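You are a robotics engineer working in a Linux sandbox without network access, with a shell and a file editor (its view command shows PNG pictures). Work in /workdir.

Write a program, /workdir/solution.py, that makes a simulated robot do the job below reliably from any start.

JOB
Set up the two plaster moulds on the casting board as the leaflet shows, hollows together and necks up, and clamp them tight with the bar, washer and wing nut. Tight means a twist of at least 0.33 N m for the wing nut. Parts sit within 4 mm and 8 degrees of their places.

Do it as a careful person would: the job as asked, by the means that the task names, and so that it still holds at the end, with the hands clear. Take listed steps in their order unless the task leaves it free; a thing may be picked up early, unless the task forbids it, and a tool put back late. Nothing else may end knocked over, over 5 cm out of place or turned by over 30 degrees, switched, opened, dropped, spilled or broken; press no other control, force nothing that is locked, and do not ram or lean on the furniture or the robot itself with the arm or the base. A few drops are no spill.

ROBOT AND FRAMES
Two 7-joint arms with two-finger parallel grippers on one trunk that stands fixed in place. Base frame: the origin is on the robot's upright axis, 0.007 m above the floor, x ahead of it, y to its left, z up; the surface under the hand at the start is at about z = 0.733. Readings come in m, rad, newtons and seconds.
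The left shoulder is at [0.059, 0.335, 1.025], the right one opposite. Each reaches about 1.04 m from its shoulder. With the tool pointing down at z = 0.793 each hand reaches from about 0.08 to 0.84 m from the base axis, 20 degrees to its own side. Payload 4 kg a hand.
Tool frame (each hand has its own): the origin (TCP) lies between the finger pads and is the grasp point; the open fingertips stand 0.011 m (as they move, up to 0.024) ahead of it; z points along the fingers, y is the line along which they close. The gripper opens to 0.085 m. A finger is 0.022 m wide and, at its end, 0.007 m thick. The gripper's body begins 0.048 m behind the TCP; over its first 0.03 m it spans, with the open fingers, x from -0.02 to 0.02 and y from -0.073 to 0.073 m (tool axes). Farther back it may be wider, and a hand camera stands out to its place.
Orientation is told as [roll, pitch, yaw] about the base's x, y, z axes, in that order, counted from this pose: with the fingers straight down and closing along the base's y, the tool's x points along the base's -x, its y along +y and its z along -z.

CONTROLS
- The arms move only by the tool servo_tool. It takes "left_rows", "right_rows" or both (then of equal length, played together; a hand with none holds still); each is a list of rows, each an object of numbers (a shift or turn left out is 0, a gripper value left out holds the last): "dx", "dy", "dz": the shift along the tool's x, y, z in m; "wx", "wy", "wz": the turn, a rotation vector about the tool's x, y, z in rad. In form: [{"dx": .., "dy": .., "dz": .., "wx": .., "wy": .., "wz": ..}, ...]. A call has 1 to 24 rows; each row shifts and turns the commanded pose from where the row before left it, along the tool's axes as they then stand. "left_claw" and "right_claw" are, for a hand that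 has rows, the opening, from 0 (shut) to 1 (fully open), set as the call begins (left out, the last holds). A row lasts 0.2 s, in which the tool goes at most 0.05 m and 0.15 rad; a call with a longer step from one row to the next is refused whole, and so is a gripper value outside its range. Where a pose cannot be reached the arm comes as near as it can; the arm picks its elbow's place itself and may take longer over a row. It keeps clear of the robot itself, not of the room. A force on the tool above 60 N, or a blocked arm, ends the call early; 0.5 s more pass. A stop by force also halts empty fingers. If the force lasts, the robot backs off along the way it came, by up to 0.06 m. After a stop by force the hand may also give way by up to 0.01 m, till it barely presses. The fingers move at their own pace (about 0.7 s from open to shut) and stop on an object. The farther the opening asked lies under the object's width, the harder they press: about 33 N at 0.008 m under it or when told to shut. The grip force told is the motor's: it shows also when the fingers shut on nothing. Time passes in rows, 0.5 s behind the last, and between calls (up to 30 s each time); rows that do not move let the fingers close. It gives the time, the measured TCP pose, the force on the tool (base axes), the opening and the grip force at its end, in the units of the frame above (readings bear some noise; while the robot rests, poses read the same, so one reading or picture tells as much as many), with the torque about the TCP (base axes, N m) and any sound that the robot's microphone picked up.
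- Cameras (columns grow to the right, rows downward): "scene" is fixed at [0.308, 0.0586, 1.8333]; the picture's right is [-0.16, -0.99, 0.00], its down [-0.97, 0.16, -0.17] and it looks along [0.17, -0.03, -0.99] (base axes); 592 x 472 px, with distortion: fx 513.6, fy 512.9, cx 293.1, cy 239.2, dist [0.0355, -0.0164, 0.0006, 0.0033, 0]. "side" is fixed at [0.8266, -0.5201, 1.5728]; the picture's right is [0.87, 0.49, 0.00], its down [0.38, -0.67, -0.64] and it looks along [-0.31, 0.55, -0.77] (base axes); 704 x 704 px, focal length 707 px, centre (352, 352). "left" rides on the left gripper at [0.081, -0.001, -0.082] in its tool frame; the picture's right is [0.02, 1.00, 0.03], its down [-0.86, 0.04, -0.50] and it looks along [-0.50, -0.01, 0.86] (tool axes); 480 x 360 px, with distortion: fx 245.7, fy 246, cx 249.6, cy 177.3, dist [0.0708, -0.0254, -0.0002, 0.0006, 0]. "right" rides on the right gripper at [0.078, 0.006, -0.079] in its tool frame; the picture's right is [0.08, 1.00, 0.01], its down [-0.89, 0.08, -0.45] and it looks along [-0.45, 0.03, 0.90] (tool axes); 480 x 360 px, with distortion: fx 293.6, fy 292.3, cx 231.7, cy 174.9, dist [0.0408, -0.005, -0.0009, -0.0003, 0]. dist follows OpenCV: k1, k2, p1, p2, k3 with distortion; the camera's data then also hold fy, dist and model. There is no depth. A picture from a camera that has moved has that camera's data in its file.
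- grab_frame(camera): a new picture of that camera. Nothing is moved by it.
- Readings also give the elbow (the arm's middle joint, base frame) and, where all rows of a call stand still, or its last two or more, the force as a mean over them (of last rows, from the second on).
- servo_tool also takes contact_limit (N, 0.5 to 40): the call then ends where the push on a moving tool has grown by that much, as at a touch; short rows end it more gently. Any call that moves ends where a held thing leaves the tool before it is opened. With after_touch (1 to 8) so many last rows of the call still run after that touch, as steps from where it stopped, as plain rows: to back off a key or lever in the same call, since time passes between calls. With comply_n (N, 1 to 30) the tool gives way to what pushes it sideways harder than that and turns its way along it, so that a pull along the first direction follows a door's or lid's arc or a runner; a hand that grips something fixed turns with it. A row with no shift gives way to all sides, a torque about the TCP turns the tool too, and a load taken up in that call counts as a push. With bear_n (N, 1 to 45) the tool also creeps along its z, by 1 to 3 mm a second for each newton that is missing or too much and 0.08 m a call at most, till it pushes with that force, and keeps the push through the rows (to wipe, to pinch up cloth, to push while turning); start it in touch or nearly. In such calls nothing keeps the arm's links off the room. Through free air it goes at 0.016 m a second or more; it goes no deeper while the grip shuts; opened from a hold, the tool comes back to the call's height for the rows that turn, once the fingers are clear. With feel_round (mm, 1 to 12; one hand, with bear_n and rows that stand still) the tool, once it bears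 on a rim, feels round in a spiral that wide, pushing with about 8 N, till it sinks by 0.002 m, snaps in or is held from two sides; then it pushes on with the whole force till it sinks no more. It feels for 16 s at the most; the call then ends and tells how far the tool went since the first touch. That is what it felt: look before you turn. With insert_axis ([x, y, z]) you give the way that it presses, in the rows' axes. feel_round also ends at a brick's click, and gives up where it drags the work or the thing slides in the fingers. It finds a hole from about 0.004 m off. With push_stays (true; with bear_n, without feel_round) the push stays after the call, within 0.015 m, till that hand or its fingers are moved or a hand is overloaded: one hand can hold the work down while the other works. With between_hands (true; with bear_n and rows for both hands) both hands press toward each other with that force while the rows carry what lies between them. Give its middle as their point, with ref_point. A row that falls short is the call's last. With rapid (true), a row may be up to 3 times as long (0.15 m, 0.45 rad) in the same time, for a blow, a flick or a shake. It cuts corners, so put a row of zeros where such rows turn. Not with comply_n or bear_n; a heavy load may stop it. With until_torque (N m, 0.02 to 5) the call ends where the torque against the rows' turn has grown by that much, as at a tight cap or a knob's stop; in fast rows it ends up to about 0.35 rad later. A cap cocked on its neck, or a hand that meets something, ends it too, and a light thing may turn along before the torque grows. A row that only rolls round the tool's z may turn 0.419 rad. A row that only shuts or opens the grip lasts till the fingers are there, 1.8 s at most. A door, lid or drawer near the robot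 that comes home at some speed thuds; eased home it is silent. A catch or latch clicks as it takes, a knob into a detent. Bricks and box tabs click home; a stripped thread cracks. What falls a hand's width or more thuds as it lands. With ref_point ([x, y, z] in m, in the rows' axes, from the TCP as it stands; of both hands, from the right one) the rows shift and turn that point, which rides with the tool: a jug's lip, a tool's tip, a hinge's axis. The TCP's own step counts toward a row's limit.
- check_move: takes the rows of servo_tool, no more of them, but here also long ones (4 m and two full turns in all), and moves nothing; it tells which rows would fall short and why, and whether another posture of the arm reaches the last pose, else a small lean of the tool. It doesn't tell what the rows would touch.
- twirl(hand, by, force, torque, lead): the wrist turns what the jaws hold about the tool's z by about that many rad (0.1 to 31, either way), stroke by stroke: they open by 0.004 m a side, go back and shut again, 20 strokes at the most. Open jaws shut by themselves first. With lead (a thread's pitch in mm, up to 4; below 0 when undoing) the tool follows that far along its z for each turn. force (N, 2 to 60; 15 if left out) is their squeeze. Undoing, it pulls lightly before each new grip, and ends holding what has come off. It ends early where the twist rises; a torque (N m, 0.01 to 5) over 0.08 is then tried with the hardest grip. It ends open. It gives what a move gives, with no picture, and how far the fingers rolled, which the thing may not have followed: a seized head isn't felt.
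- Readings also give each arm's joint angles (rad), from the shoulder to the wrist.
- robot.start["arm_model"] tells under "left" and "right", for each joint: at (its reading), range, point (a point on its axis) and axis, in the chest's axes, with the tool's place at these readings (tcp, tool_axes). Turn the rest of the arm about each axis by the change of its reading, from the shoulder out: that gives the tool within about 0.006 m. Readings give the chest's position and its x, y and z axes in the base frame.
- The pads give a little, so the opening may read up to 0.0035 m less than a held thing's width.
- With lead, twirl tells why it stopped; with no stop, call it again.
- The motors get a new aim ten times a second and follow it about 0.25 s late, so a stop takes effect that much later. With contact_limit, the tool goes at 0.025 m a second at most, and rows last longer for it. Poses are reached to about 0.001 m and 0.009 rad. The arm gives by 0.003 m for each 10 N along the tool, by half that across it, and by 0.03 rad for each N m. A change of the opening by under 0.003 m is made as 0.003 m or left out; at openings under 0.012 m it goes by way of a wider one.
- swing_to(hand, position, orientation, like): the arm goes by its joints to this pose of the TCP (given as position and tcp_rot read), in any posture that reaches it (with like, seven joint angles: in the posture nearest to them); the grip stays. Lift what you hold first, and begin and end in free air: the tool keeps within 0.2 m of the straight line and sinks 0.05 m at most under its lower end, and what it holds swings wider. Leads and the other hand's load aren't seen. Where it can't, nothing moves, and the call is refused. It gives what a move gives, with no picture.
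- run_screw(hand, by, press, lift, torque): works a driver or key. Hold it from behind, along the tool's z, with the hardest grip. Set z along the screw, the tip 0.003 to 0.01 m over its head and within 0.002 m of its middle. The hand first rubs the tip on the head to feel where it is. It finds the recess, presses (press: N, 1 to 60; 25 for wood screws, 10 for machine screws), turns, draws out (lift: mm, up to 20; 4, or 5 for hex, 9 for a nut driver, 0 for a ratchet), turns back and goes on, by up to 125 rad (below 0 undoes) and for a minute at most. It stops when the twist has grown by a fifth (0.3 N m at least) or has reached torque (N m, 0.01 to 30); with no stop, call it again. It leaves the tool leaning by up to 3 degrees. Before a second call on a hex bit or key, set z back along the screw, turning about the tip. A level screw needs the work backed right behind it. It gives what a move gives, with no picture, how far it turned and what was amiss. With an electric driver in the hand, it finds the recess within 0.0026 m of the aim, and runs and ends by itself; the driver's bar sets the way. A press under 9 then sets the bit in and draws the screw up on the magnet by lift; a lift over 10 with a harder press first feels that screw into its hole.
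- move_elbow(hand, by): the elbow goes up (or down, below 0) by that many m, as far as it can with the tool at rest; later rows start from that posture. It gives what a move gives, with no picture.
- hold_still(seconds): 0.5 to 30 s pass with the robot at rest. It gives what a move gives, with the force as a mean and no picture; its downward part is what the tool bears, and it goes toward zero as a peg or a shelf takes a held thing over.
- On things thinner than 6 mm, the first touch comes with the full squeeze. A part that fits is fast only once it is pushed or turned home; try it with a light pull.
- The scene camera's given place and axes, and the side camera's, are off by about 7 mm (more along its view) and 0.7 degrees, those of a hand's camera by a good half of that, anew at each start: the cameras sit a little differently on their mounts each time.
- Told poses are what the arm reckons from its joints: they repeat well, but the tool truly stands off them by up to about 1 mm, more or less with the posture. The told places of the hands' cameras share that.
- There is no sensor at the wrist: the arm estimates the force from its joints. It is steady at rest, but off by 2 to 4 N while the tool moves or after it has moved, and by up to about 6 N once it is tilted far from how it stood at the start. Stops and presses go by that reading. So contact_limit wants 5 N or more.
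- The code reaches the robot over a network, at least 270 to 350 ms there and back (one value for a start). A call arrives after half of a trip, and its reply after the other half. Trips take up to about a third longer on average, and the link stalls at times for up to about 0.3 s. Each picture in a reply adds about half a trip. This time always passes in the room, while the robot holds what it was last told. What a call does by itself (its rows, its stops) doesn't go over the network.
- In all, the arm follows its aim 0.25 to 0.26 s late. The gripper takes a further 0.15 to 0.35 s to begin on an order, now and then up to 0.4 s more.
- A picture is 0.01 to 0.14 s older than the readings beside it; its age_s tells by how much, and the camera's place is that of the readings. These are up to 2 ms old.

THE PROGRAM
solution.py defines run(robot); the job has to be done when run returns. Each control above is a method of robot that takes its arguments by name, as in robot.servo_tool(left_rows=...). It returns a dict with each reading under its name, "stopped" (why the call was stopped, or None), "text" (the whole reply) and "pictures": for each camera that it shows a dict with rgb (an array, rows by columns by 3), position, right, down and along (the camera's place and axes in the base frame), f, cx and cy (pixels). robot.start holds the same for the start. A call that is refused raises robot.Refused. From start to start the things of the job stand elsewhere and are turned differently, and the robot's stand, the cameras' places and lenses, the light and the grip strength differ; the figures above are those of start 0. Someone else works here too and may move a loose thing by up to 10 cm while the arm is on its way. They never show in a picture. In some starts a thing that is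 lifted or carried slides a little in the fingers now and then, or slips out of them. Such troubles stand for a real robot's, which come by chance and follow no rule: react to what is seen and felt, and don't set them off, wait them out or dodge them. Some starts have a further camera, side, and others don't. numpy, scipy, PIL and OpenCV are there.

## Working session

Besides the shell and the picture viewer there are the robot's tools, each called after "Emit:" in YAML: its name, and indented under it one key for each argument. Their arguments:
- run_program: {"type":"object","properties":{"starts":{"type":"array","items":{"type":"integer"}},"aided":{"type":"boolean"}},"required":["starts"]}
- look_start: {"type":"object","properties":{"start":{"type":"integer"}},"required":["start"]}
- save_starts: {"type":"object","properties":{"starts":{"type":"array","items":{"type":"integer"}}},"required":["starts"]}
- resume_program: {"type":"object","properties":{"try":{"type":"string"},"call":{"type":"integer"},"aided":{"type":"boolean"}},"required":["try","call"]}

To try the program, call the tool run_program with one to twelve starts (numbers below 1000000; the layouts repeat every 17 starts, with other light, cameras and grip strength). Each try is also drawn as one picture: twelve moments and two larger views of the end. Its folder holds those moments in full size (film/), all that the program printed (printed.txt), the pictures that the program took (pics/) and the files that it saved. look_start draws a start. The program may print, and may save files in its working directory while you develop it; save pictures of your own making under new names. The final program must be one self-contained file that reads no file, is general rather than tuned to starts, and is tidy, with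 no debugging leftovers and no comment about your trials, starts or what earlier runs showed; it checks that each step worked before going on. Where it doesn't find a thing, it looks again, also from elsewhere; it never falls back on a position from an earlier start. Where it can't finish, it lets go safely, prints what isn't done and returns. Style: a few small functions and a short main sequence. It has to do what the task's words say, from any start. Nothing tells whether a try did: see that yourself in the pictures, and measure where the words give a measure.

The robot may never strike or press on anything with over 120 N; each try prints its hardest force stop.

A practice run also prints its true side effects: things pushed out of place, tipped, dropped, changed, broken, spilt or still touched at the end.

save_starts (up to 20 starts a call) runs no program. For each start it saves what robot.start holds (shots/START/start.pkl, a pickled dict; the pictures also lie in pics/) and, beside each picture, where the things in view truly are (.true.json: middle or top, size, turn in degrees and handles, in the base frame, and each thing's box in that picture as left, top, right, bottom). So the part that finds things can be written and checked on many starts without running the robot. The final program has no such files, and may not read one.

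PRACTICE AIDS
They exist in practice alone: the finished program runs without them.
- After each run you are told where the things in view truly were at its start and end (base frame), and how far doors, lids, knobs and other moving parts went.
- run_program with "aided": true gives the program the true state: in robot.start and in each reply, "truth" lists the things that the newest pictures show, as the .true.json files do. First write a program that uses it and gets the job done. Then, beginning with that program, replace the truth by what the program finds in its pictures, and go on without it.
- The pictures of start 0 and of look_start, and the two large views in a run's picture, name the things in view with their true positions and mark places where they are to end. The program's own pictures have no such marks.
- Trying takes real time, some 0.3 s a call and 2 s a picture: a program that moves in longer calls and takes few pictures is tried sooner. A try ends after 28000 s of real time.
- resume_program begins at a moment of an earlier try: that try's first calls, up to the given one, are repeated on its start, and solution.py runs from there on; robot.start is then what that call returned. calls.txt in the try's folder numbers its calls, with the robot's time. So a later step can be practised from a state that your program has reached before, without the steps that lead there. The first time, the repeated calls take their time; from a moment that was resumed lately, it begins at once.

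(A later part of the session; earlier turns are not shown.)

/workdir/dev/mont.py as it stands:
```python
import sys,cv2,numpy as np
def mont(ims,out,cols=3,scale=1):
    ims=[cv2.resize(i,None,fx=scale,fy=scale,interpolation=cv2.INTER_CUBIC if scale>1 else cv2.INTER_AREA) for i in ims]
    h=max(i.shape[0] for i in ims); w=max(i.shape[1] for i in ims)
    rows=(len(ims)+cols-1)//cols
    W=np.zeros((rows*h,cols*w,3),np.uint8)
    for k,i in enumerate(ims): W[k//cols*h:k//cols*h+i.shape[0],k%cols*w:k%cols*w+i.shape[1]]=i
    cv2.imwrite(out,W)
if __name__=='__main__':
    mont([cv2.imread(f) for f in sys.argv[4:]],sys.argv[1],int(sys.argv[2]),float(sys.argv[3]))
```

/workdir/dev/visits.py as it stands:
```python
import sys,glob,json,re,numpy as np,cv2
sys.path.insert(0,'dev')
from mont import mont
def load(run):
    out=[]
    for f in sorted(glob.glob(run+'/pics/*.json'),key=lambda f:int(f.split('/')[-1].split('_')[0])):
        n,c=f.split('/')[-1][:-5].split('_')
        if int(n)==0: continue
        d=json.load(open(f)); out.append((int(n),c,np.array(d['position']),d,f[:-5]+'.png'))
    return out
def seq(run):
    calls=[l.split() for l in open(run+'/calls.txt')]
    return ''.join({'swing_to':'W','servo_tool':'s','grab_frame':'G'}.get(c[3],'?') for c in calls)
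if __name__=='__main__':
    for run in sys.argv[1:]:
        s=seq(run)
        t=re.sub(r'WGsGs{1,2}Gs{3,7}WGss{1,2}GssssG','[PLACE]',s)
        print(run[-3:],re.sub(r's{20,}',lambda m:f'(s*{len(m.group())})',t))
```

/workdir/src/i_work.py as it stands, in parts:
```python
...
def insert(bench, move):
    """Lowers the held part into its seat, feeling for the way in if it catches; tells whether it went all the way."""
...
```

View /tmp/necks.png

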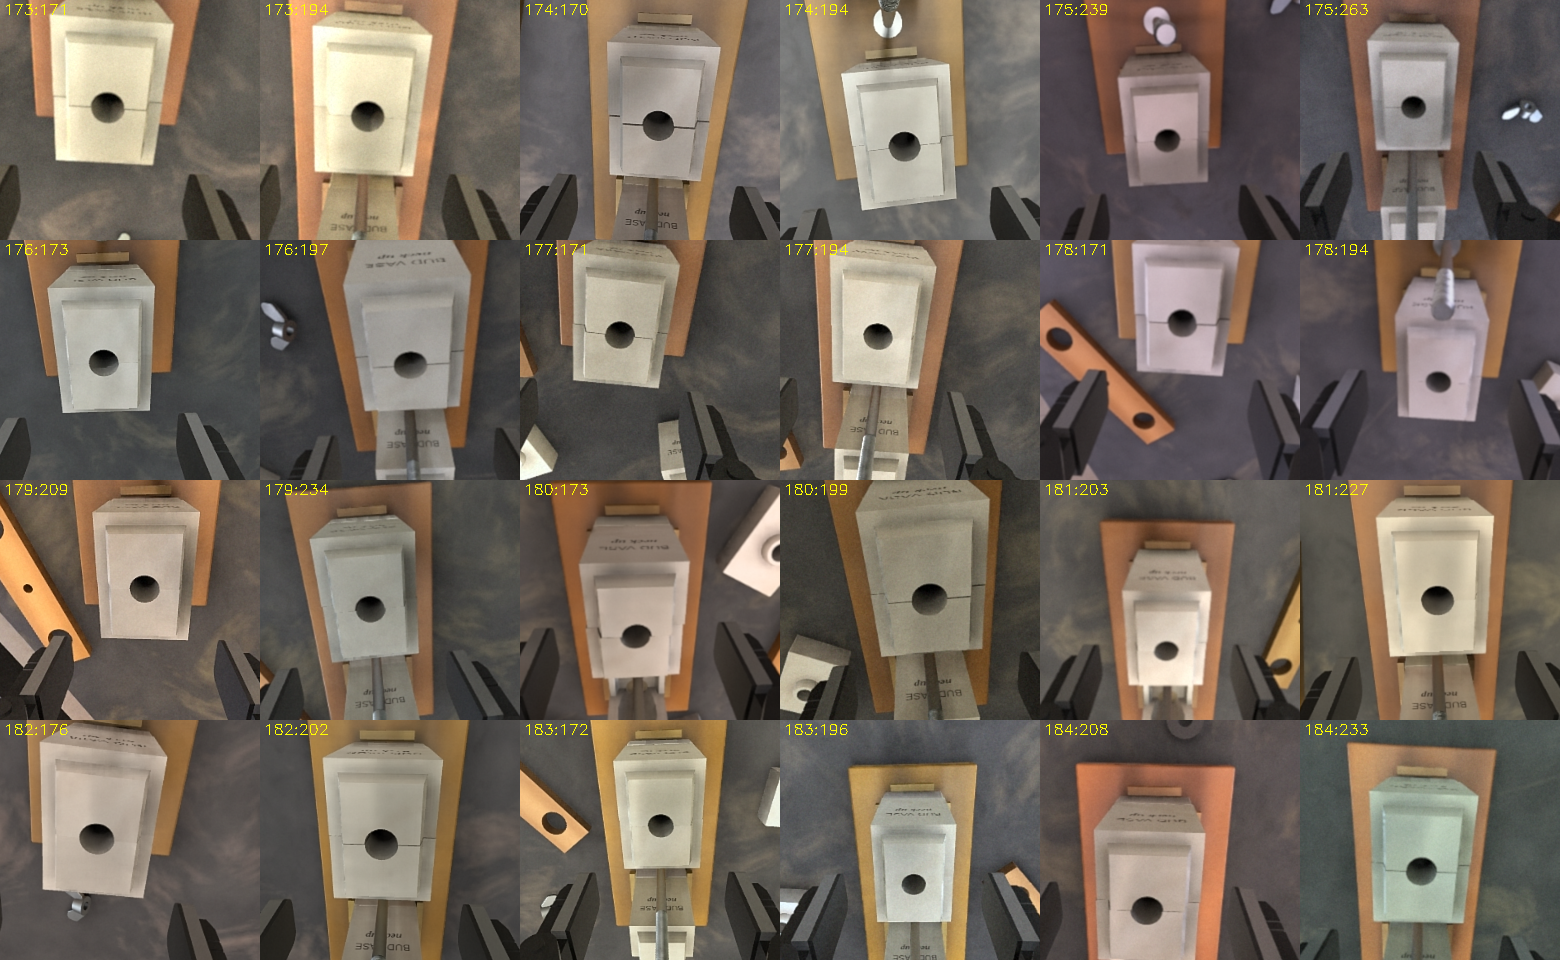

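View /tmp/ends.png

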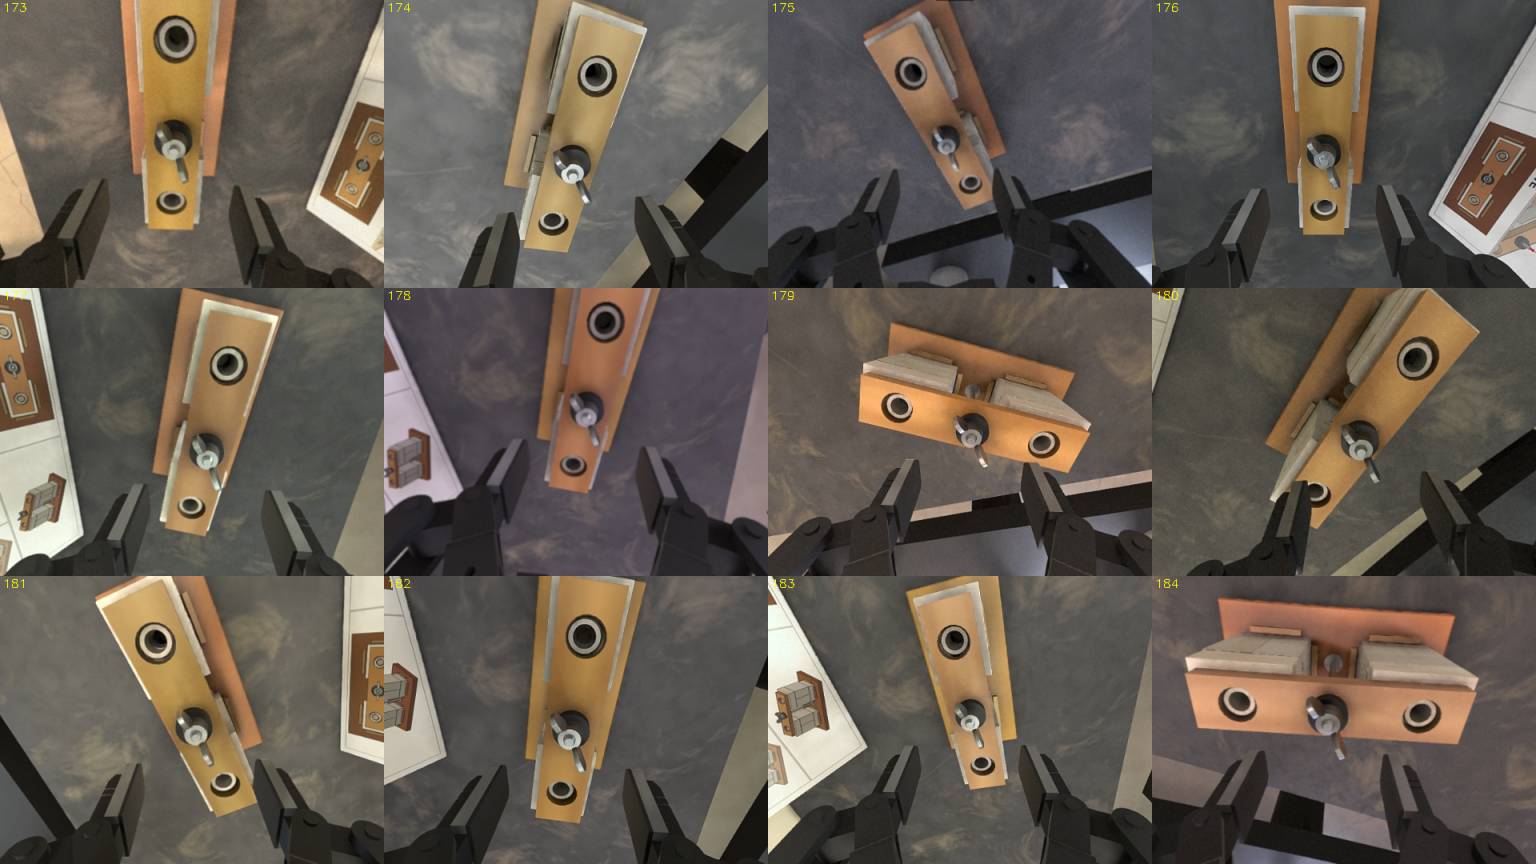

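```bash
cd /workdir && cat > dev/events.py <<'EOF'
import sys,re,cv2,numpy as np
sys.path.insert(0,'dev')
from visits import load,seq
from mont import mont
def show(start,pat,n,before=0):
    run=f'runs/032_start{start}'; s=seq(run); P=load(run)
    at=s.index(pat); i=s[:at].count('G')-before
    out=[]
    for p in P[i:i+n]:
        im=cv2.imread(p[4]); cv2.putText(im,f'{start}:{p[0]}{p[1][0]}',(3,22),0,0.8,(0,255,255),2); out.append(im)
    return out
a=show(175,'WGsGsGssssWGsssWsG',6)+show(181,'WGsGsGssssWsGWG',6)+show(181,'WGsGsGssssWWsGWWsG',6)+show(184,'WGsGsGssssssWsGWWsG',6)
mont(a,'/tmp/ev1.png',6,0.56)
EOF
python3 dev/events.py
```

```text
(no output)
```

View /tmp/ev1.png

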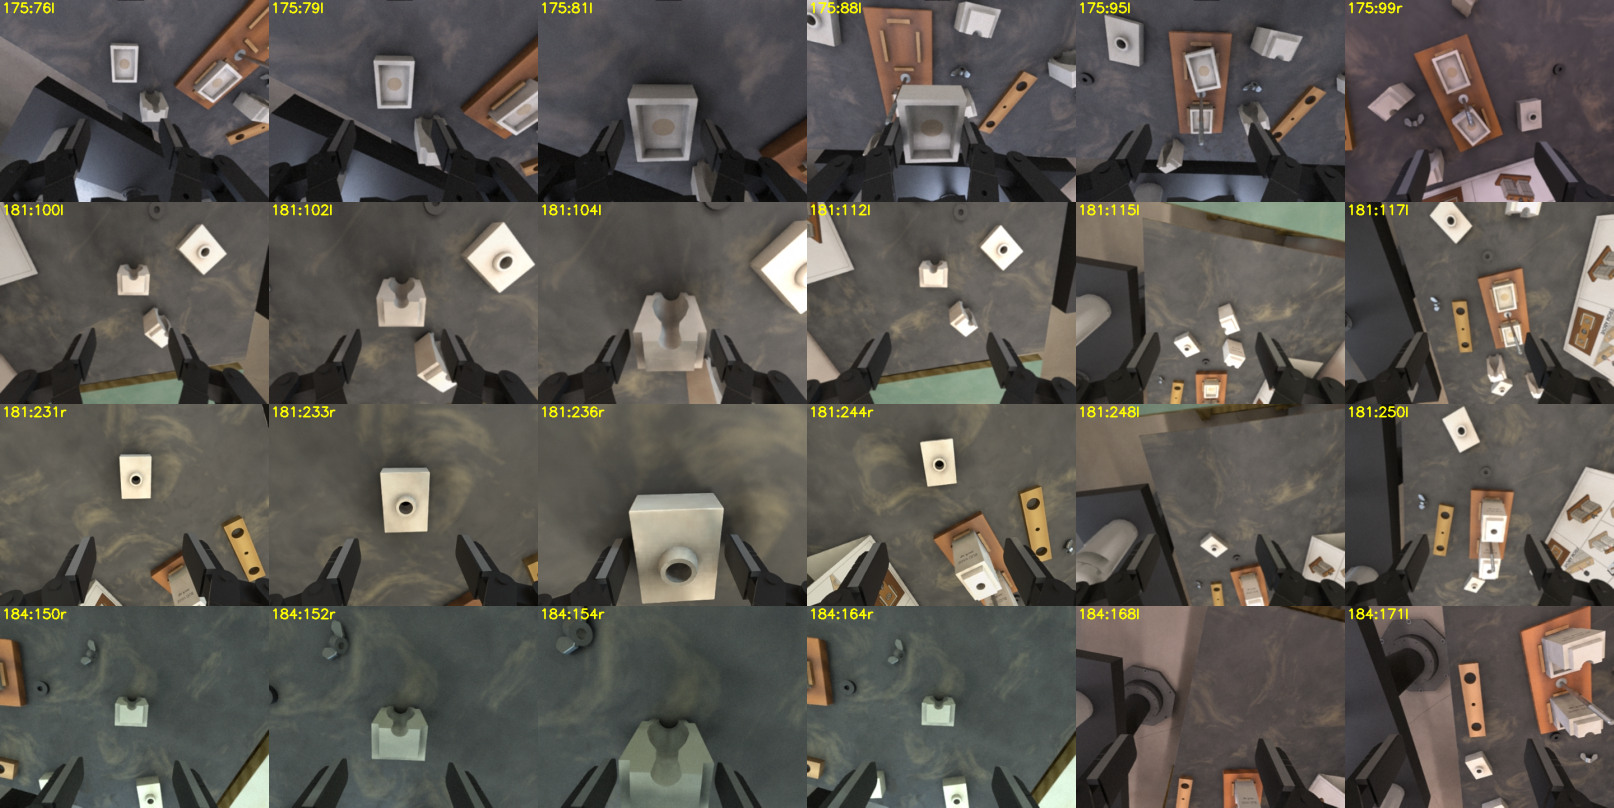

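```bash
cd /workdir && cat >> dev/events.py <<'EOF'
b=show(173,'WGsGsGssWsG',5)+show(174,'WGWWGsGssWW',5)+show(174,'WGsGsGssWWsG',5)+show(176,'WGsGsGssWWsG',5)+show(183,'WGsGsGssWsG',5)
mont(b,'/tmp/ev2.png',5,0.6)
EOF
python3 dev/events.py; python3 dev/mont.py /tmp/ev3.png 3 0.8 $(ls runs/032_start179/film/*.png | head -5) $(ls runs/032_start179/film/*.png | tail -1); ls runs/032_start179/film; head -70 runs/032_start179/calls.txt | tr '\n' ';'
```

```text
00_0s.png
01_38s.png
02_86s.png
03_123s.png
04_169s.png
05_285s.png
06_363s.png
07_528s.png
08_654s.png
09_811s.png
10_1118s.png
11_1189s.png
1 1.2 s servo_tool;2 11.5 s swing_to;3 12.6 s servo_tool;4 23.6 s swing_to;5 24.0 s grab_frame;6 28.2 s swing_to;7 28.5 s grab_frame;8 31.1 s swing_to;9 31.4 s grab_frame;10 34.3 s swing_to;11 34.7 s grab_frame;12 38.0 s swing_to;13 39.9 s swing_to;14 40.2 s grab_frame;15 44.4 s swing_to;16 44.8 s grab_frame;17 47.4 s swing_to;18 47.8 s grab_frame;19 50.6 s swing_to;20 51.0 s grab_frame;21 64.8 s swing_to;22 65.2 s grab_frame;23 72.6 s swing_to;24 72.9 s grab_frame;25 80.3 s swing_to;26 80.7 s grab_frame;27 85.9 s swing_to;28 95.3 s swing_to;29 95.7 s grab_frame;30 103.1 s swing_to;31 103.4 s grab_frame;32 110.9 s swing_to;33 111.2 s grab_frame;34 114.4 s servo_tool;35 115.7 s servo_tool;36 122.6 s swing_to;37 122.9 s grab_frame;38 132.5 s swing_to;39 132.9 s grab_frame;40 136.1 s swing_to;41 136.4 s grab_frame;42 141.9 s swing_to;43 142.2 s grab_frame;44 146.4 s swing_to;45 148.2 s swing_to;46 148.6 s grab_frame;47 156.2 s swing_to;48 156.5 s grab_frame;49 159.7 s swing_to;50 160.0 s grab_frame;51 168.8 s swing_to;52 169.2 s grab_frame;53 180.5 s swing_to;54 180.9 s grab_frame;55 188.3 s swing_to;56 188.7 s grab_frame;57 196.2 s swing_to;58 196.5 s grab_frame;59 201.8 s swing_to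;60 211.2 s swing_to;61 211.5 s grab_frame;62 218.9 s swing_to;63 219.2 s grab_frame;64 226.6 s swing_to;65 227.0 s grab_frame;66 270.7 s swing_to;67 271.0 s grab_frame;68 273.5 s servo_tool;69 273.8 s grab_frame;70 279.2 s servo_tool;
```

View /tmp/ev2.png

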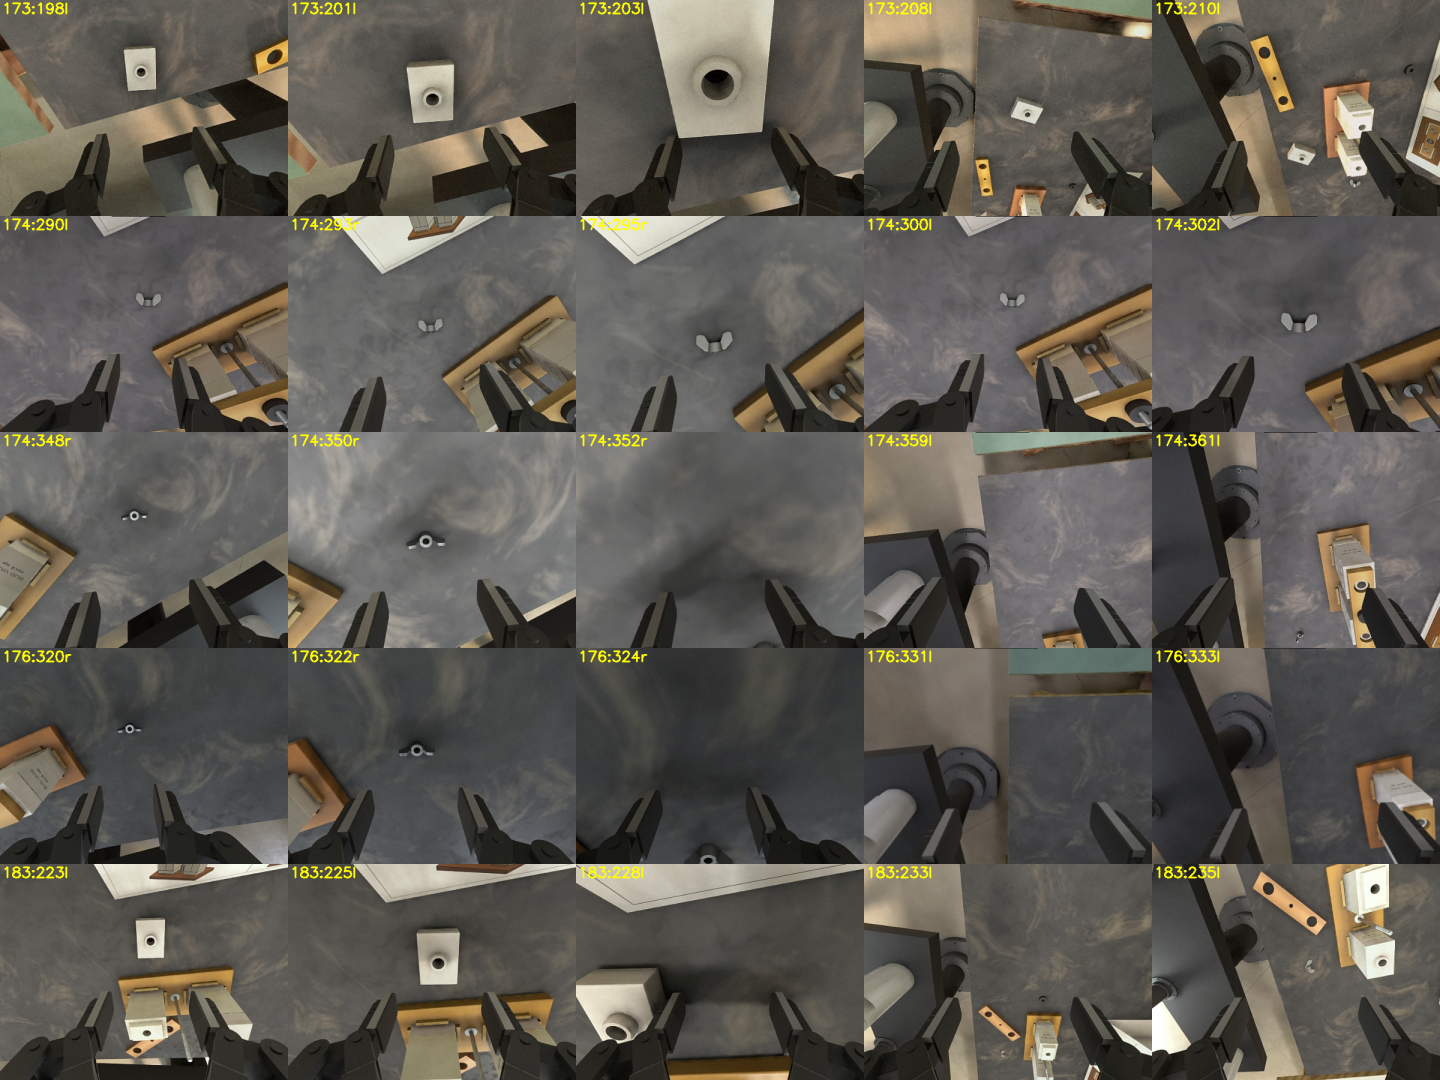

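View /tmp/ev3.png

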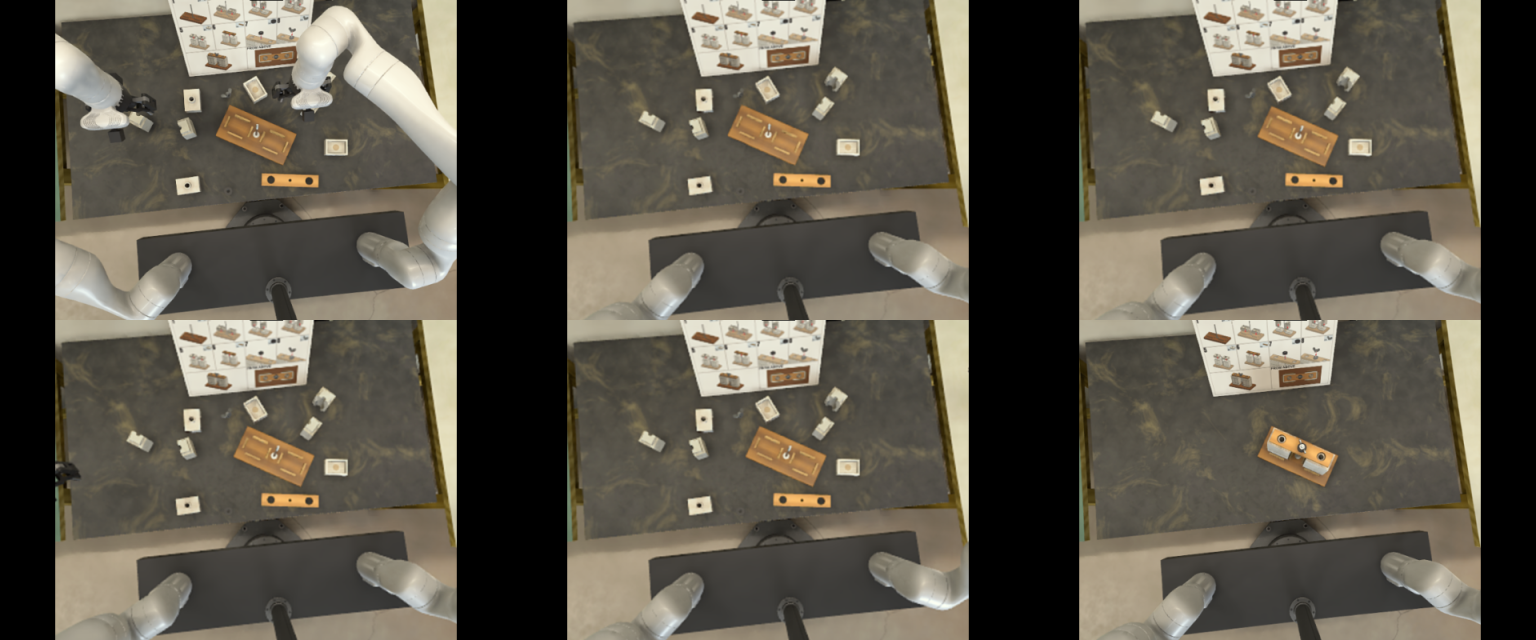

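Emit:
run_program:
  starts: [185,186,187,188,189,41007,152311,263529,374741,585953,696172,907384]

```text
start 185: the program ran to its end; ended at 1294 s after 523 calls; force stops 0; side effects: none; picture: runs/033_start185/film.png
truly, at the start (base frame, m): casting board middle [0.337, 0.053, 0.823], turned 95.0 degrees; mould foot middle [0.532, 0.381, 0.749], turned 127.0 degrees; mould collar middle [0.372, -0.301, 0.753], turned 163.0 degrees; mould half middle [0.609, 0.195, 0.778], turned -55.0 degrees; mould half middle [0.515, -0.026, 0.778], turned 106.0 degrees; mould foot middle [0.36, 0.245, 0.749], turned -49.0 degrees; mould collar middle [0.587, -0.391, 0.753], turned 173.0 degrees; mould half middle [0.372, -0.178, 0.778], turned -74.0 degrees; mould half middle [0.489, -0.22, 0.778], turned 80.0 degrees; clamp bar middle [0.276, -0.229, 0.743], turned -93.0 degrees; thrust washer middle [0.524, 0.233, 0.74], turned -140.0 degrees; wing nut middle [0.48, -0.295, 0.743], turned -44.0 degrees
truly, at the end (base frame, m): casting board middle [0.338, 0.053, 0.823], turned 95.0 degrees; mould foot middle [0.344, -0.013, 0.768], turned 95.0 degrees; mould collar middle [0.344, -0.014, 0.864], turned 94.0 degrees; mould half middle [0.343, 0.006, 0.814], turned 94.0 degrees; mould half middle [0.332, 0.136, 0.814], turned 95.0 degrees; mould foot middle [0.333, 0.118, 0.768], turned 95.0 degrees; mould collar middle [0.333, 0.117, 0.864], turned 95.0 degrees; mould half middle [0.335, 0.099, 0.814], turned -85.0 degrees; mould half middle [0.346, -0.032, 0.814], turned -86.0 degrees; clamp bar middle [0.338, 0.052, 0.879], turned -85.0 degrees; thrust washer middle [0.338, 0.053, 0.89], turned -46.0 degrees; wing nut middle [0.338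, 0.053, 0.906], turned 114.0 degrees; number twelve tile middle [0.29, -0.925, 0.764], turned -132.0 degrees
Done: both moulds are set up and clamped tight.

start 186: the program ran to its end; ended at 1092 s after 424 calls; force stops 0; side effects: none; picture: runs/033_start186/film.png
truly, at the start (base frame, m): casting board middle [0.548, 0.09, 0.824], turned -101.0 degrees; mould foot middle [0.487, -0.395, 0.746], turned -45.0 degrees; mould collar middle [0.59, 0.412, 0.751], turned -179.0 degrees; mould half middle [0.675, 0.351, 0.777], turned -58.0 degrees; mould half middle [0.562, 0.286, 0.777], turned -124.0 degrees; mould foot middle [0.482, -0.098, 0.746], turned 173.0 degrees; mould collar middle [0.456, 0.298, 0.751], turned 128.0 degrees; mould half middle [0.384, -0.159, 0.777], turned -171.0 degrees; mould half middle [0.612, -0.375, 0.777], turned 12.0 degrees; clamp bar middle [0.401, 0.117, 0.74], turned -82.0 degrees; thrust washer middle [0.613, -0.232, 0.737], turned -80.0 degrees; wing nut middle [0.334, -0.263, 0.74], turned -117.0 degrees
truly, at the end (base frame, m): casting board middle [0.549, 0.09, 0.824], turned -101.0 degrees; mould foot middle [0.562, 0.157, 0.767], turned -101.0 degrees; mould collar middle [0.536, 0.023, 0.867], turned -101.0 degrees; mould half middle [0.54, 0.042, 0.814], turned 79.0 degrees; mould half middle [0.565, 0.176, 0.814], turned 79.0 degrees; mould foot middle [0.536, 0.022, 0.767], turned 79.0 degrees; mould collar middle [0.562, 0.157, 0.867], turned 80.0 degrees; mould half middle [0.558, 0.138, 0.814], turned -101.0 degrees; mould half middle [0.532, 0.003, 0.814], turned -101.0 degrees; clamp bar middle [0.549, 0.09, 0.883], turned -101.0 degrees; thrust washer middle [0.549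, 0.09, 0.894], turned 0.0 degrees; wing nut middle [0.549, 0.09, 0.911], turned -163.0 degrees; number twelve tile middle [0.35, -0.856, 0.761], turned -92.0 degrees; number thirteen tile middle [0.437, -0.894, 0.761], turned -96.0 degrees
Done: both moulds are set up and clamped tight.

start 187: the program ran to its end; ended at 964 s after 397 calls; force stops 0; side effects: none; picture: runs/033_start187/film.png
truly, at the start (base frame, m): casting board middle [0.628, 0.045, 0.816], turned 54.0 degrees; mould foot middle [0.7, 0.25, 0.745], turned 121.0 degrees; mould collar middle [0.481, -0.316, 0.749], turned -130.0 degrees; mould half middle [0.45, 0.307, 0.773], turned -9.0 degrees; mould half middle [0.539, 0.383, 0.773], turned -81.0 degrees; mould foot middle [0.689, 0.389, 0.745], turned -75.0 degrees; mould collar middle [0.68, -0.29, 0.749], turned 92.0 degrees; mould half middle [0.406, -0.235, 0.773], turned 92.0 degrees; mould half middle [0.584, -0.304, 0.773], turned 91.0 degrees; clamp bar middle [0.429, 0.02, 0.739], turned -122.0 degrees; thrust washer middle [0.56, -0.185, 0.737], turned -123.0 degrees; wing nut middle [0.409, 0.248, 0.739], turned -34.0 degrees
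truly, at the end (base frame, m): casting board middle [0.63, 0.044, 0.816], turned 54.0 degrees; mould foot middle [0.667, 0.095, 0.764], turned -126.0 degrees; mould collar middle [0.666, 0.095, 0.855], turned -125.0 degrees; mould half middle [0.677, 0.11, 0.807], turned 55.0 degrees; mould half middle [0.656, 0.08, 0.807], turned -125.0 degrees; mould foot middle [0.593, -0.006, 0.764], turned -126.0 degrees; mould collar middle [0.592, -0.006, 0.855], turned 54.0 degrees; mould half middle [0.582, -0.02, 0.807], turned -125.0 degrees; mould half middle [0.603, 0.009, 0.807], turned 54.0 degrees; clamp bar middle [0.629, 0.044, 0.87], turned -126.0 degrees; thrust washer middle [0.63, 0.045, 0.881], turned 134.0 degrees; wing nut middle [0.63, 0.044, 0.896], turned -46.0 degrees
Done: both moulds are set up and clamped tight.

start 188: the program ran to its end; ended at 1063 s after 419 calls; force stops 0; side effects: none; picture: runs/033_start188/film.png
truly, at the start (base frame, m): casting board middle [0.556, 0.094, 0.831], turned -94.0 degrees; mould foot middle [0.567, 0.399, 0.761], turned -141.0 degrees; mould collar middle [0.494, 0.275, 0.765], turned -109.0 degrees; mould half middle [0.388, 0.243, 0.789], turned 48.0 degrees; mould half middle [0.691, 0.181, 0.789], turned 142.0 degrees; mould foot middle [0.744, -0.178, 0.761], turned -155.0 degrees; mould collar middle [0.514, -0.248, 0.765], turned -64.0 degrees; mould half middle [0.41, -0.086, 0.789], turned -8.0 degrees; mould half middle [0.528, -0.081, 0.789], turned -172.0 degrees; clamp bar middle [0.43, 0.083, 0.756], turned -97.0 degrees; thrust washer middle [0.707, 0.016, 0.753], turned 77.0 degrees; wing nut middle [0.741, -0.05, 0.756], turned -121.0 degrees
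truly, at the end (base frame, m): casting board middle [0.557, 0.093, 0.831], turned -94.0 degrees; mould foot middle [0.553, 0.032, 0.78], turned 86.0 degrees; mould collar middle [0.562, 0.154, 0.869], turned -94.0 degrees; mould half middle [0.563, 0.172, 0.822], turned 86.0 degrees; mould half middle [0.561, 0.137, 0.822], turned -94.0 degrees; mould foot middle [0.561, 0.155, 0.78], turned -94.0 degrees; mould collar middle [0.554, 0.031, 0.869], turned -94.0 degrees; mould half middle [0.555, 0.049, 0.822], turned 86.0 degrees; mould half middle [0.553, 0.013, 0.822], turned -94.0 degrees; clamp bar middle [0.557, 0.092, 0.883], turned -94.0 degrees; thrust washer middle [0.557, 0.093, 0.894], turned -150.0 degrees; wing nut middle [0.557, 0.093, 0.909], turned 90.0 degrees
Done: both moulds are set up and clamped tight.

start 189: the program ran to its end; ended at 1103 s after 430 calls; force stops 0; side effects: none; picture: runs/033_start189/film.png
truly, at the start (base frame, m): casting board middle [0.572, 0.028, 0.82], turned -90.0 degrees; mould foot middle [0.376, 0.239, 0.75], turned 90.0 degrees; mould collar middle [0.475, 0.254, 0.754], turned -122.0 degrees; mould half middle [0.344, 0.337, 0.778], turned 6.0 degrees; mould half middle [0.669, 0.33, 0.778], turned -142.0 degrees; mould foot middle [0.534, -0.208, 0.75], turned 158.0 degrees; mould collar middle [0.584, -0.311, 0.754], turned 41.0 degrees; mould half middle [0.458, -0.183, 0.778], turned 168.0 degrees; mould half middle [0.664, -0.19, 0.778], turned -106.0 degrees; clamp bar middle [0.43, 0.06, 0.744], turned -94.0 degrees; thrust washer middle [0.674, 0.012, 0.742], turned -166.0 degrees; wing nut middle [0.729, 0.058, 0.744], turned 56.0 degrees; leaflet middle [0.878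, 0.068, 0.871], turned -88.0 degrees
truly, at the end (base frame, m): casting board middle [0.572, 0.027, 0.82], turned -91.0 degrees; mould foot middle [0.573, -0.035, 0.769], turned -91.0 degrees; mould collar middle [0.574, 0.087, 0.859], turned -91.0 degrees; mould half middle [0.573, 0.07, 0.812], turned -91.0 degrees; mould half middle [0.572, -0.053, 0.811], turned -90.0 degrees; mould foot middle [0.573, 0.088, 0.769], turned 89.0 degrees; mould collar middle [0.573, -0.036, 0.859], turned 90.0 degrees; mould half middle [0.574, 0.105, 0.812], turned 89.0 degrees; mould half middle [0.572, -0.018, 0.811], turned 90.0 degrees; clamp bar middle [0.573, 0.026, 0.873], turned -91.0 degrees; thrust washer middle [0.573, 0.027, 0.884], turned -77.0 degrees; wing nut middle [0.572, 0.027, 0.899], turned 50.0 degrees
Done: both moulds are set up and clamped tight.

start 41007: the program ran to its end; ended at 1279 s after 503 calls; force stops 0; side effects: none; picture: runs/033_start41007/film.png
truly, at the start (base frame, m): casting board middle [0.529, -0.079, 0.822], turned -91.0 degrees; mould foot middle [0.553, 0.176, 0.75], turned -4.0 degrees; mould collar middle [0.404, 0.391, 0.754], turned 165.0 degrees; mould half middle [0.695, -0.049, 0.778], turned 180.0 degrees; mould half middle [0.612, 0.284, 0.778], turned -49.0 degrees; mould foot middle [0.402, -0.341, 0.75], turned 93.0 degrees; mould collar middle [0.385, -0.172, 0.754], turned -35.0 degrees; mould half middle [0.426, 0.094, 0.778], turned -129.0 degrees; mould half middle [0.64, -0.186, 0.778], turned -129.0 degrees; clamp bar middle [0.355, 0.092, 0.744], turned -82.0 degrees; thrust washer middle [0.697, 0.05, 0.741], turned 40.0 degrees; wing nut middle [0.563, -0.369, 0.744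], turned 153.0 degrees; leaflet middle [0.843, -0.069, 0.87], turned -92.0 degrees
truly, at the end (base frame, m): casting board middle [0.529, -0.079, 0.822], turned -91.0 degrees; mould foot middle [0.528, -0.143, 0.769], turned -91.0 degrees; mould collar middle [0.53, -0.015, 0.863], turned 89.0 degrees; mould half middle [0.53, -0.034, 0.814], turned -91.0 degrees; mould half middle [0.527, -0.162, 0.813], turned -91.0 degrees; mould foot middle [0.53, -0.016, 0.769], turned 89.0 degrees; mould collar middle [0.528, -0.143, 0.862], turned -91.0 degrees; mould half middle [0.53, 0.003, 0.814], turned 89.0 degrees; mould half middle [0.528, -0.125, 0.814], turned 89.0 degrees; clamp bar middle [0.528, -0.078, 0.878], turned -91.0 degrees; thrust washer middle [0.529, -0.079, 0.889], turned -20.0 degrees; wing nut middle [0.529, -0.079, 0.905], turned -38.0 degrees
Done: both moulds are set up and clamped tight.

start 152311: the program ran to its end; ended at 934 s after 383 calls; force stops 0; side effects: none; picture: runs/033_start152311/film.png
truly, at the start (base frame, m): casting board middle [0.543, 0.103, 0.828], turned -104.0 degrees; mould foot middle [0.607, 0.263, 0.758], turned -32.0 degrees; mould collar middle [0.649, -0.112, 0.762], turned 172.0 degrees; mould half middle [0.691, 0.24, 0.786], turned -149.0 degrees; mould half middle [0.502, 0.391, 0.786], turned -159.0 degrees; mould foot middle [0.673, -0.279, 0.758], turned 138.0 degrees; mould collar middle [0.469, 0.275, 0.762], turned -126.0 degrees; mould half middle [0.716, 0.141, 0.786], turned 3.0 degrees; mould half middle [0.525, -0.093, 0.786], turned -63.0 degrees; clamp bar middle [0.427, -0.047, 0.753], turned -66.0 degrees; thrust washer middle [0.397, 0.164, 0.75],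 turned -3.0 degrees; wing nut middle [0.527, -0.242, 0.752], turned -19.0 degrees; leaflet middle [0.892, 0.121, 0.879], turned -89.0 degrees
truly, at the end (base frame, m): casting board middle [0.544, 0.102, 0.828], turned -105.0 degrees; mould foot middle [0.561, 0.162, 0.777], turned -105.0 degrees; mould collar middle [0.561, 0.162, 0.867], turned 75.0 degrees; mould half middle [0.556, 0.145, 0.819], turned -105.0 degrees; mould half middle [0.533, 0.06, 0.819], turned 75.0 degrees; mould foot middle [0.529, 0.043, 0.777], turned -105.0 degrees; mould collar middle [0.529, 0.042, 0.866], turned -105.0 degrees; mould half middle [0.524, 0.025, 0.819], turned -105.0 degrees; mould half middle [0.565, 0.179, 0.82], turned 75.0 degrees; clamp bar middle [0.544, 0.102, 0.881], turned -105.0 degrees; thrust washer middle [0.544, 0.101, 0.891], turned 72.0 degrees; wing nut middle [0.544, 0.102, 0.907], turned 143.0 degrees
Done: both moulds are set up and clamped tight.

start 263529: the program ran to its end; ended at 983 s after 393 calls; force stops 0; side effects: none; picture: runs/033_start263529/film.png
truly, at the start (base frame, m): casting board middle [0.576, 0.069, 0.837], turned -89.0 degrees; mould foot middle [0.48, -0.153, 0.761], turned 108.0 degrees; mould collar middle [0.528, 0.483, 0.766], turned 120.0 degrees; mould half middle [0.708, 0.199, 0.791], turned 98.0 degrees; mould half middle [0.533, 0.299, 0.791], turned 62.0 degrees; mould foot middle [0.428, -0.298, 0.761], turned -75.0 degrees; mould collar middle [0.407, 0.366, 0.766], turned 43.0 degrees; mould half middle [0.656, -0.302, 0.791], turned -31.0 degrees; mould half middle [0.658, -0.197, 0.791], turned 90.0 degrees; clamp bar middle [0.388, -0.027, 0.755], turned -89.0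 degrees; thrust washer middle [0.372, 0.17, 0.752], turned 21.0 degrees; wing nut middle [0.556, -0.134, 0.755], turned -81.0 degrees
truly, at the end (base frame, m): casting board middle [0.581, 0.068, 0.837], turned -91.0 degrees; mould foot middle [0.583, 0.135, 0.781], turned 89.0 degrees; mould collar middle [0.582, 0.0, 0.879], turned 89.0 degrees; mould half middle [0.584, 0.154, 0.828], turned 89.0 degrees; mould half middle [0.582, 0.019, 0.828], turned 89.0 degrees; mould foot middle [0.581, 0.0, 0.781], turned -91.0 degrees; mould collar middle [0.584, 0.135, 0.88], turned 89.0 degrees; mould half middle [0.582, -0.02, 0.828], turned -91.0 degrees; mould half middle [0.583, 0.115, 0.828], turned -91.0 degrees; clamp bar middle [0.583, 0.067, 0.895], turned -91.0 degrees; thrust washer middle [0.582, 0.068, 0.907], turned 128.0 degrees; wing nut middle [0.581, 0.068, 0.923], turned 107.0 degrees
Done: both moulds are set up and clamped tight.

start 374741: the program ran to its end; ended at 1129 s after 449 calls; force stops 0; side effects: none; picture: runs/033_start374741/film.png
truly, at the start (base frame, m): casting board middle [0.495, 0.075, 0.841], turned -86.0 degrees; mould foot middle [0.631, 0.392, 0.762], turned 105.0 degrees; mould collar middle [0.376, -0.014, 0.766], turned 65.0 degrees; mould half middle [0.623, 0.029, 0.793], turned -75.0 degrees; mould half middle [0.578, 0.283, 0.793], turned 84.0 degrees; mould foot middle [0.643, -0.183, 0.762], turned -109.0 degrees; mould collar middle [0.411, 0.285, 0.766], turned -66.0 degrees; mould half middle [0.369, -0.159, 0.793], turned -176.0 degrees; mould half middle [0.462, -0.268, 0.793], turned 54.0 degrees; clamp bar middle [0.303, 0.095, 0.755], turned -98.0 degrees; thrust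 washer middle [0.623, -0.042, 0.752], turned -177.0 degrees; wing nut middle [0.284, -0.114, 0.755], turned -81.0 degrees; leaflet middle [0.809, 0.155, 0.88], turned -85.0 degrees
truly, at the end (base frame, m): casting board middle [0.496, 0.075, 0.841], turned -86.0 degrees; mould foot middle [0.5, 0.004, 0.783], turned 93.0 degrees; mould collar middle [0.5, 0.003, 0.885], turned 93.0 degrees; mould half middle [0.493, 0.125, 0.832], turned -86.0 degrees; mould half middle [0.49, 0.165, 0.832], turned 94.0 degrees; mould foot middle [0.492, 0.145, 0.783], turned -86.0 degrees; mould collar middle [0.491, 0.145, 0.885], turned -86.0 degrees; mould half middle [0.501, -0.017, 0.832], turned -87.0 degrees; mould half middle [0.499, 0.024, 0.832], turned 93.0 degrees; clamp bar middle [0.495, 0.074, 0.902], turned -86.0 degrees; thrust washer middle [0.495, 0.075, 0.914], turned -85.0 degrees; wing nut middle [0.496, 0.075, 0.931], turned -19.0 degrees
Done: both moulds are set up and clamped tight.

start 585953: the program ran to its end; ended at 1064 s after 423 calls; force stops 0; side effects: none; picture: runs/033_start585953/film.png
truly, at the start (base frame, m): casting board middle [0.596, 0.059, 0.837], turned 104.0 degrees; mould foot middle [0.447, 0.19, 0.758], turned -144.0 degrees; mould collar middle [0.39, -0.202, 0.762], turned -70.0 degrees; mould half middle [0.734, 0.09, 0.789], turned -4.0 degrees; mould half middle [0.536, 0.307, 0.789], turned -92.0 degrees; mould foot middle [0.727, 0.284, 0.758], turned 168.0 degrees; mould collar middle [0.435, -0.426, 0.762], turned -152.0 degrees; mould half middle [0.518, -0.251, 0.789], turned -9.0 degrees; mould half middle [0.641, -0.307, 0.789], turned -164.0 degrees; clamp bar middle [0.392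, 0.015, 0.751], turned -88.0 degrees; thrust washer middle [0.615, -0.112, 0.749], turned 166.0 degrees; wing nut middle [0.716, -0.191, 0.751], turned 171.0 degrees
truly, at the end (base frame, m): casting board middle [0.598, 0.059, 0.837], turned 102.0 degrees; mould foot middle [0.613, -0.01, 0.779], turned -78.0 degrees; mould collar middle [0.584, 0.129, 0.881], turned -78.0 degrees; mould half middle [0.579, 0.148, 0.827], turned 102.0 degrees; mould half middle [0.608, 0.01, 0.827], turned 102.0 degrees; mould foot middle [0.583, 0.128, 0.779], turned -78.0 degrees; mould collar middle [0.611, -0.009, 0.881], turned -78.0 degrees; mould half middle [0.616, -0.029, 0.827], turned -78.0 degrees; mould half middle [0.588, 0.109, 0.827], turned -78.0 degrees; clamp bar middle [0.597, 0.06, 0.897], turned -78.0 degrees; thrust washer middle [0.597, 0.06, 0.909], turned 99.0 degrees; wing nut middle [0.598, 0.059, 0.926], turned 102.0 degrees
Done: both moulds are set up and clamped tight.

start 696172: the program ran to its end; ended at 973 s after 395 calls; force stops 0; side effects: none; picture: runs/033_start696172/film.png
truly, at the start (base frame, m): casting board middle [0.483, 0.185, 0.819], turned -174.0 degrees; mould foot middle [0.328, 0.347, 0.749], turned 39.0 degrees; mould collar middle [0.569, 0.327, 0.753], turned -7.0 degrees; mould half middle [0.443, 0.06, 0.777], turned -154.0 degrees; mould half middle [0.299, 0.246, 0.777], turned -140.0 degrees; mould foot middle [0.459, -0.173, 0.749], turned -68.0 degrees; mould collar middle [0.495, -0.27, 0.753], turned -26.0 degrees; mould half middle [0.547, -0.142, 0.777], turned -144.0 degrees; mould half middle [0.604, 0.073, 0.777], turned -3.0 degrees; clamp bar middle [0.429, -0.061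, 0.743], turned 163.0 degrees; thrust washer middle [0.484, 0.421, 0.741], turned -36.0 degrees; wing nut middle [0.504, 0.067, 0.743], turned -90.0 degrees; leaflet middle [0.792, 0.143, 0.87], turned -91.0 degrees
truly, at the end (base frame, m): casting board middle [0.483, 0.185, 0.819], turned -174.0 degrees; mould foot middle [0.545, 0.191, 0.768], turned 6.0 degrees; mould collar middle [0.545, 0.191, 0.858], turned 6.0 degrees; mould half middle [0.528, 0.189, 0.81], turned -174.0 degrees; mould half middle [0.405, 0.177, 0.811], turned -174.0 degrees; mould foot middle [0.422, 0.179, 0.768], turned 6.0 degrees; mould collar middle [0.422, 0.179, 0.858], turned -174.0 degrees; mould half middle [0.44, 0.181, 0.811], turned 6.0 degrees; mould half middle [0.563, 0.193, 0.81], turned 6.0 degrees; clamp bar middle [0.483, 0.185, 0.872], turned 6.0 degrees; thrust washer middle [0.484, 0.185, 0.883], turned -29.0 degrees; wing nut middle [0.483, 0.185, 0.898], turned 30.0 degrees; number twelve tile middle [0.41, -0.835, 0.764], turned -85.0 degrees; number five tile middle [0.411, -0.91, 0.768], turned -86.0 degrees; number thirteen tile middle [0.5, -0.864, 0.764], turned -89.0 degrees
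Done: both moulds are set up and clamped tight.

start 907384: the program ran to its end; ended at 1058 s after 439 calls; force stops 0; side effects: none; picture: runs/033_start907384/film.png
truly, at the start (base frame, m): casting board middle [0.481, 0.02, 0.833], turned -120.0 degrees; mould foot middle [0.409, -0.252, 0.757], turned -97.0 degrees; mould collar middle [0.625, 0.23, 0.762], turned -2.0 degrees; mould half middle [0.521, 0.251, 0.787], turned -77.0 degrees; mould half middle [0.559, 0.406, 0.787], turned 147.0 degrees; mould foot middle [0.643, 0.007, 0.757], turned 25.0 degrees; mould collar middle [0.329, 0.27, 0.762], turned 92.0 degrees; mould half middle [0.646, -0.231, 0.787], turned -43.0 degrees; mould half middle [0.547, -0.174, 0.787], turned -134.0 degrees; clamp bar middle [0.311, -0.08, 0.751], turned -98.0 degrees; thrust washer middle [0.296, 0.137, 0.749], turned -129.0 degrees; wing nut middle [0.642, 0.108, 0.751], turned 125.0 degrees; leaflet middle [0.814, 0.026, 0.877], turned -89.0 degrees
truly, at the end (base frame, m): casting board middle [0.482, 0.02, 0.833], turned -120.0 degrees; mould foot middle [0.449, -0.038, 0.777], turned 61.0 degrees; mould collar middle [0.515, 0.077, 0.874], turned 60.0 degrees; mould half middle [0.439, -0.054, 0.824], turned -120.0 degrees; mould half middle [0.505, 0.061, 0.824], turned -120.0 degrees; mould foot middle [0.515, 0.077, 0.778], turned 60.0 degrees; mould collar middle [0.448, -0.037, 0.874], turned 61.0 degrees; mould half middle [0.525, 0.094, 0.824], turned 60.0 degrees; mould half middle [0.458, -0.021, 0.824], turned 61.0 degrees; clamp bar middle [0.48, 0.02, 0.89], turned -120.0 degrees; thrust washer middle [0.481, 0.02, 0.901], turned -69.0 degrees; wing nut middle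 [0.482, 0.02, 0.918], turned -115.0 degrees
Done: both moulds are set up and clamped tight.
```

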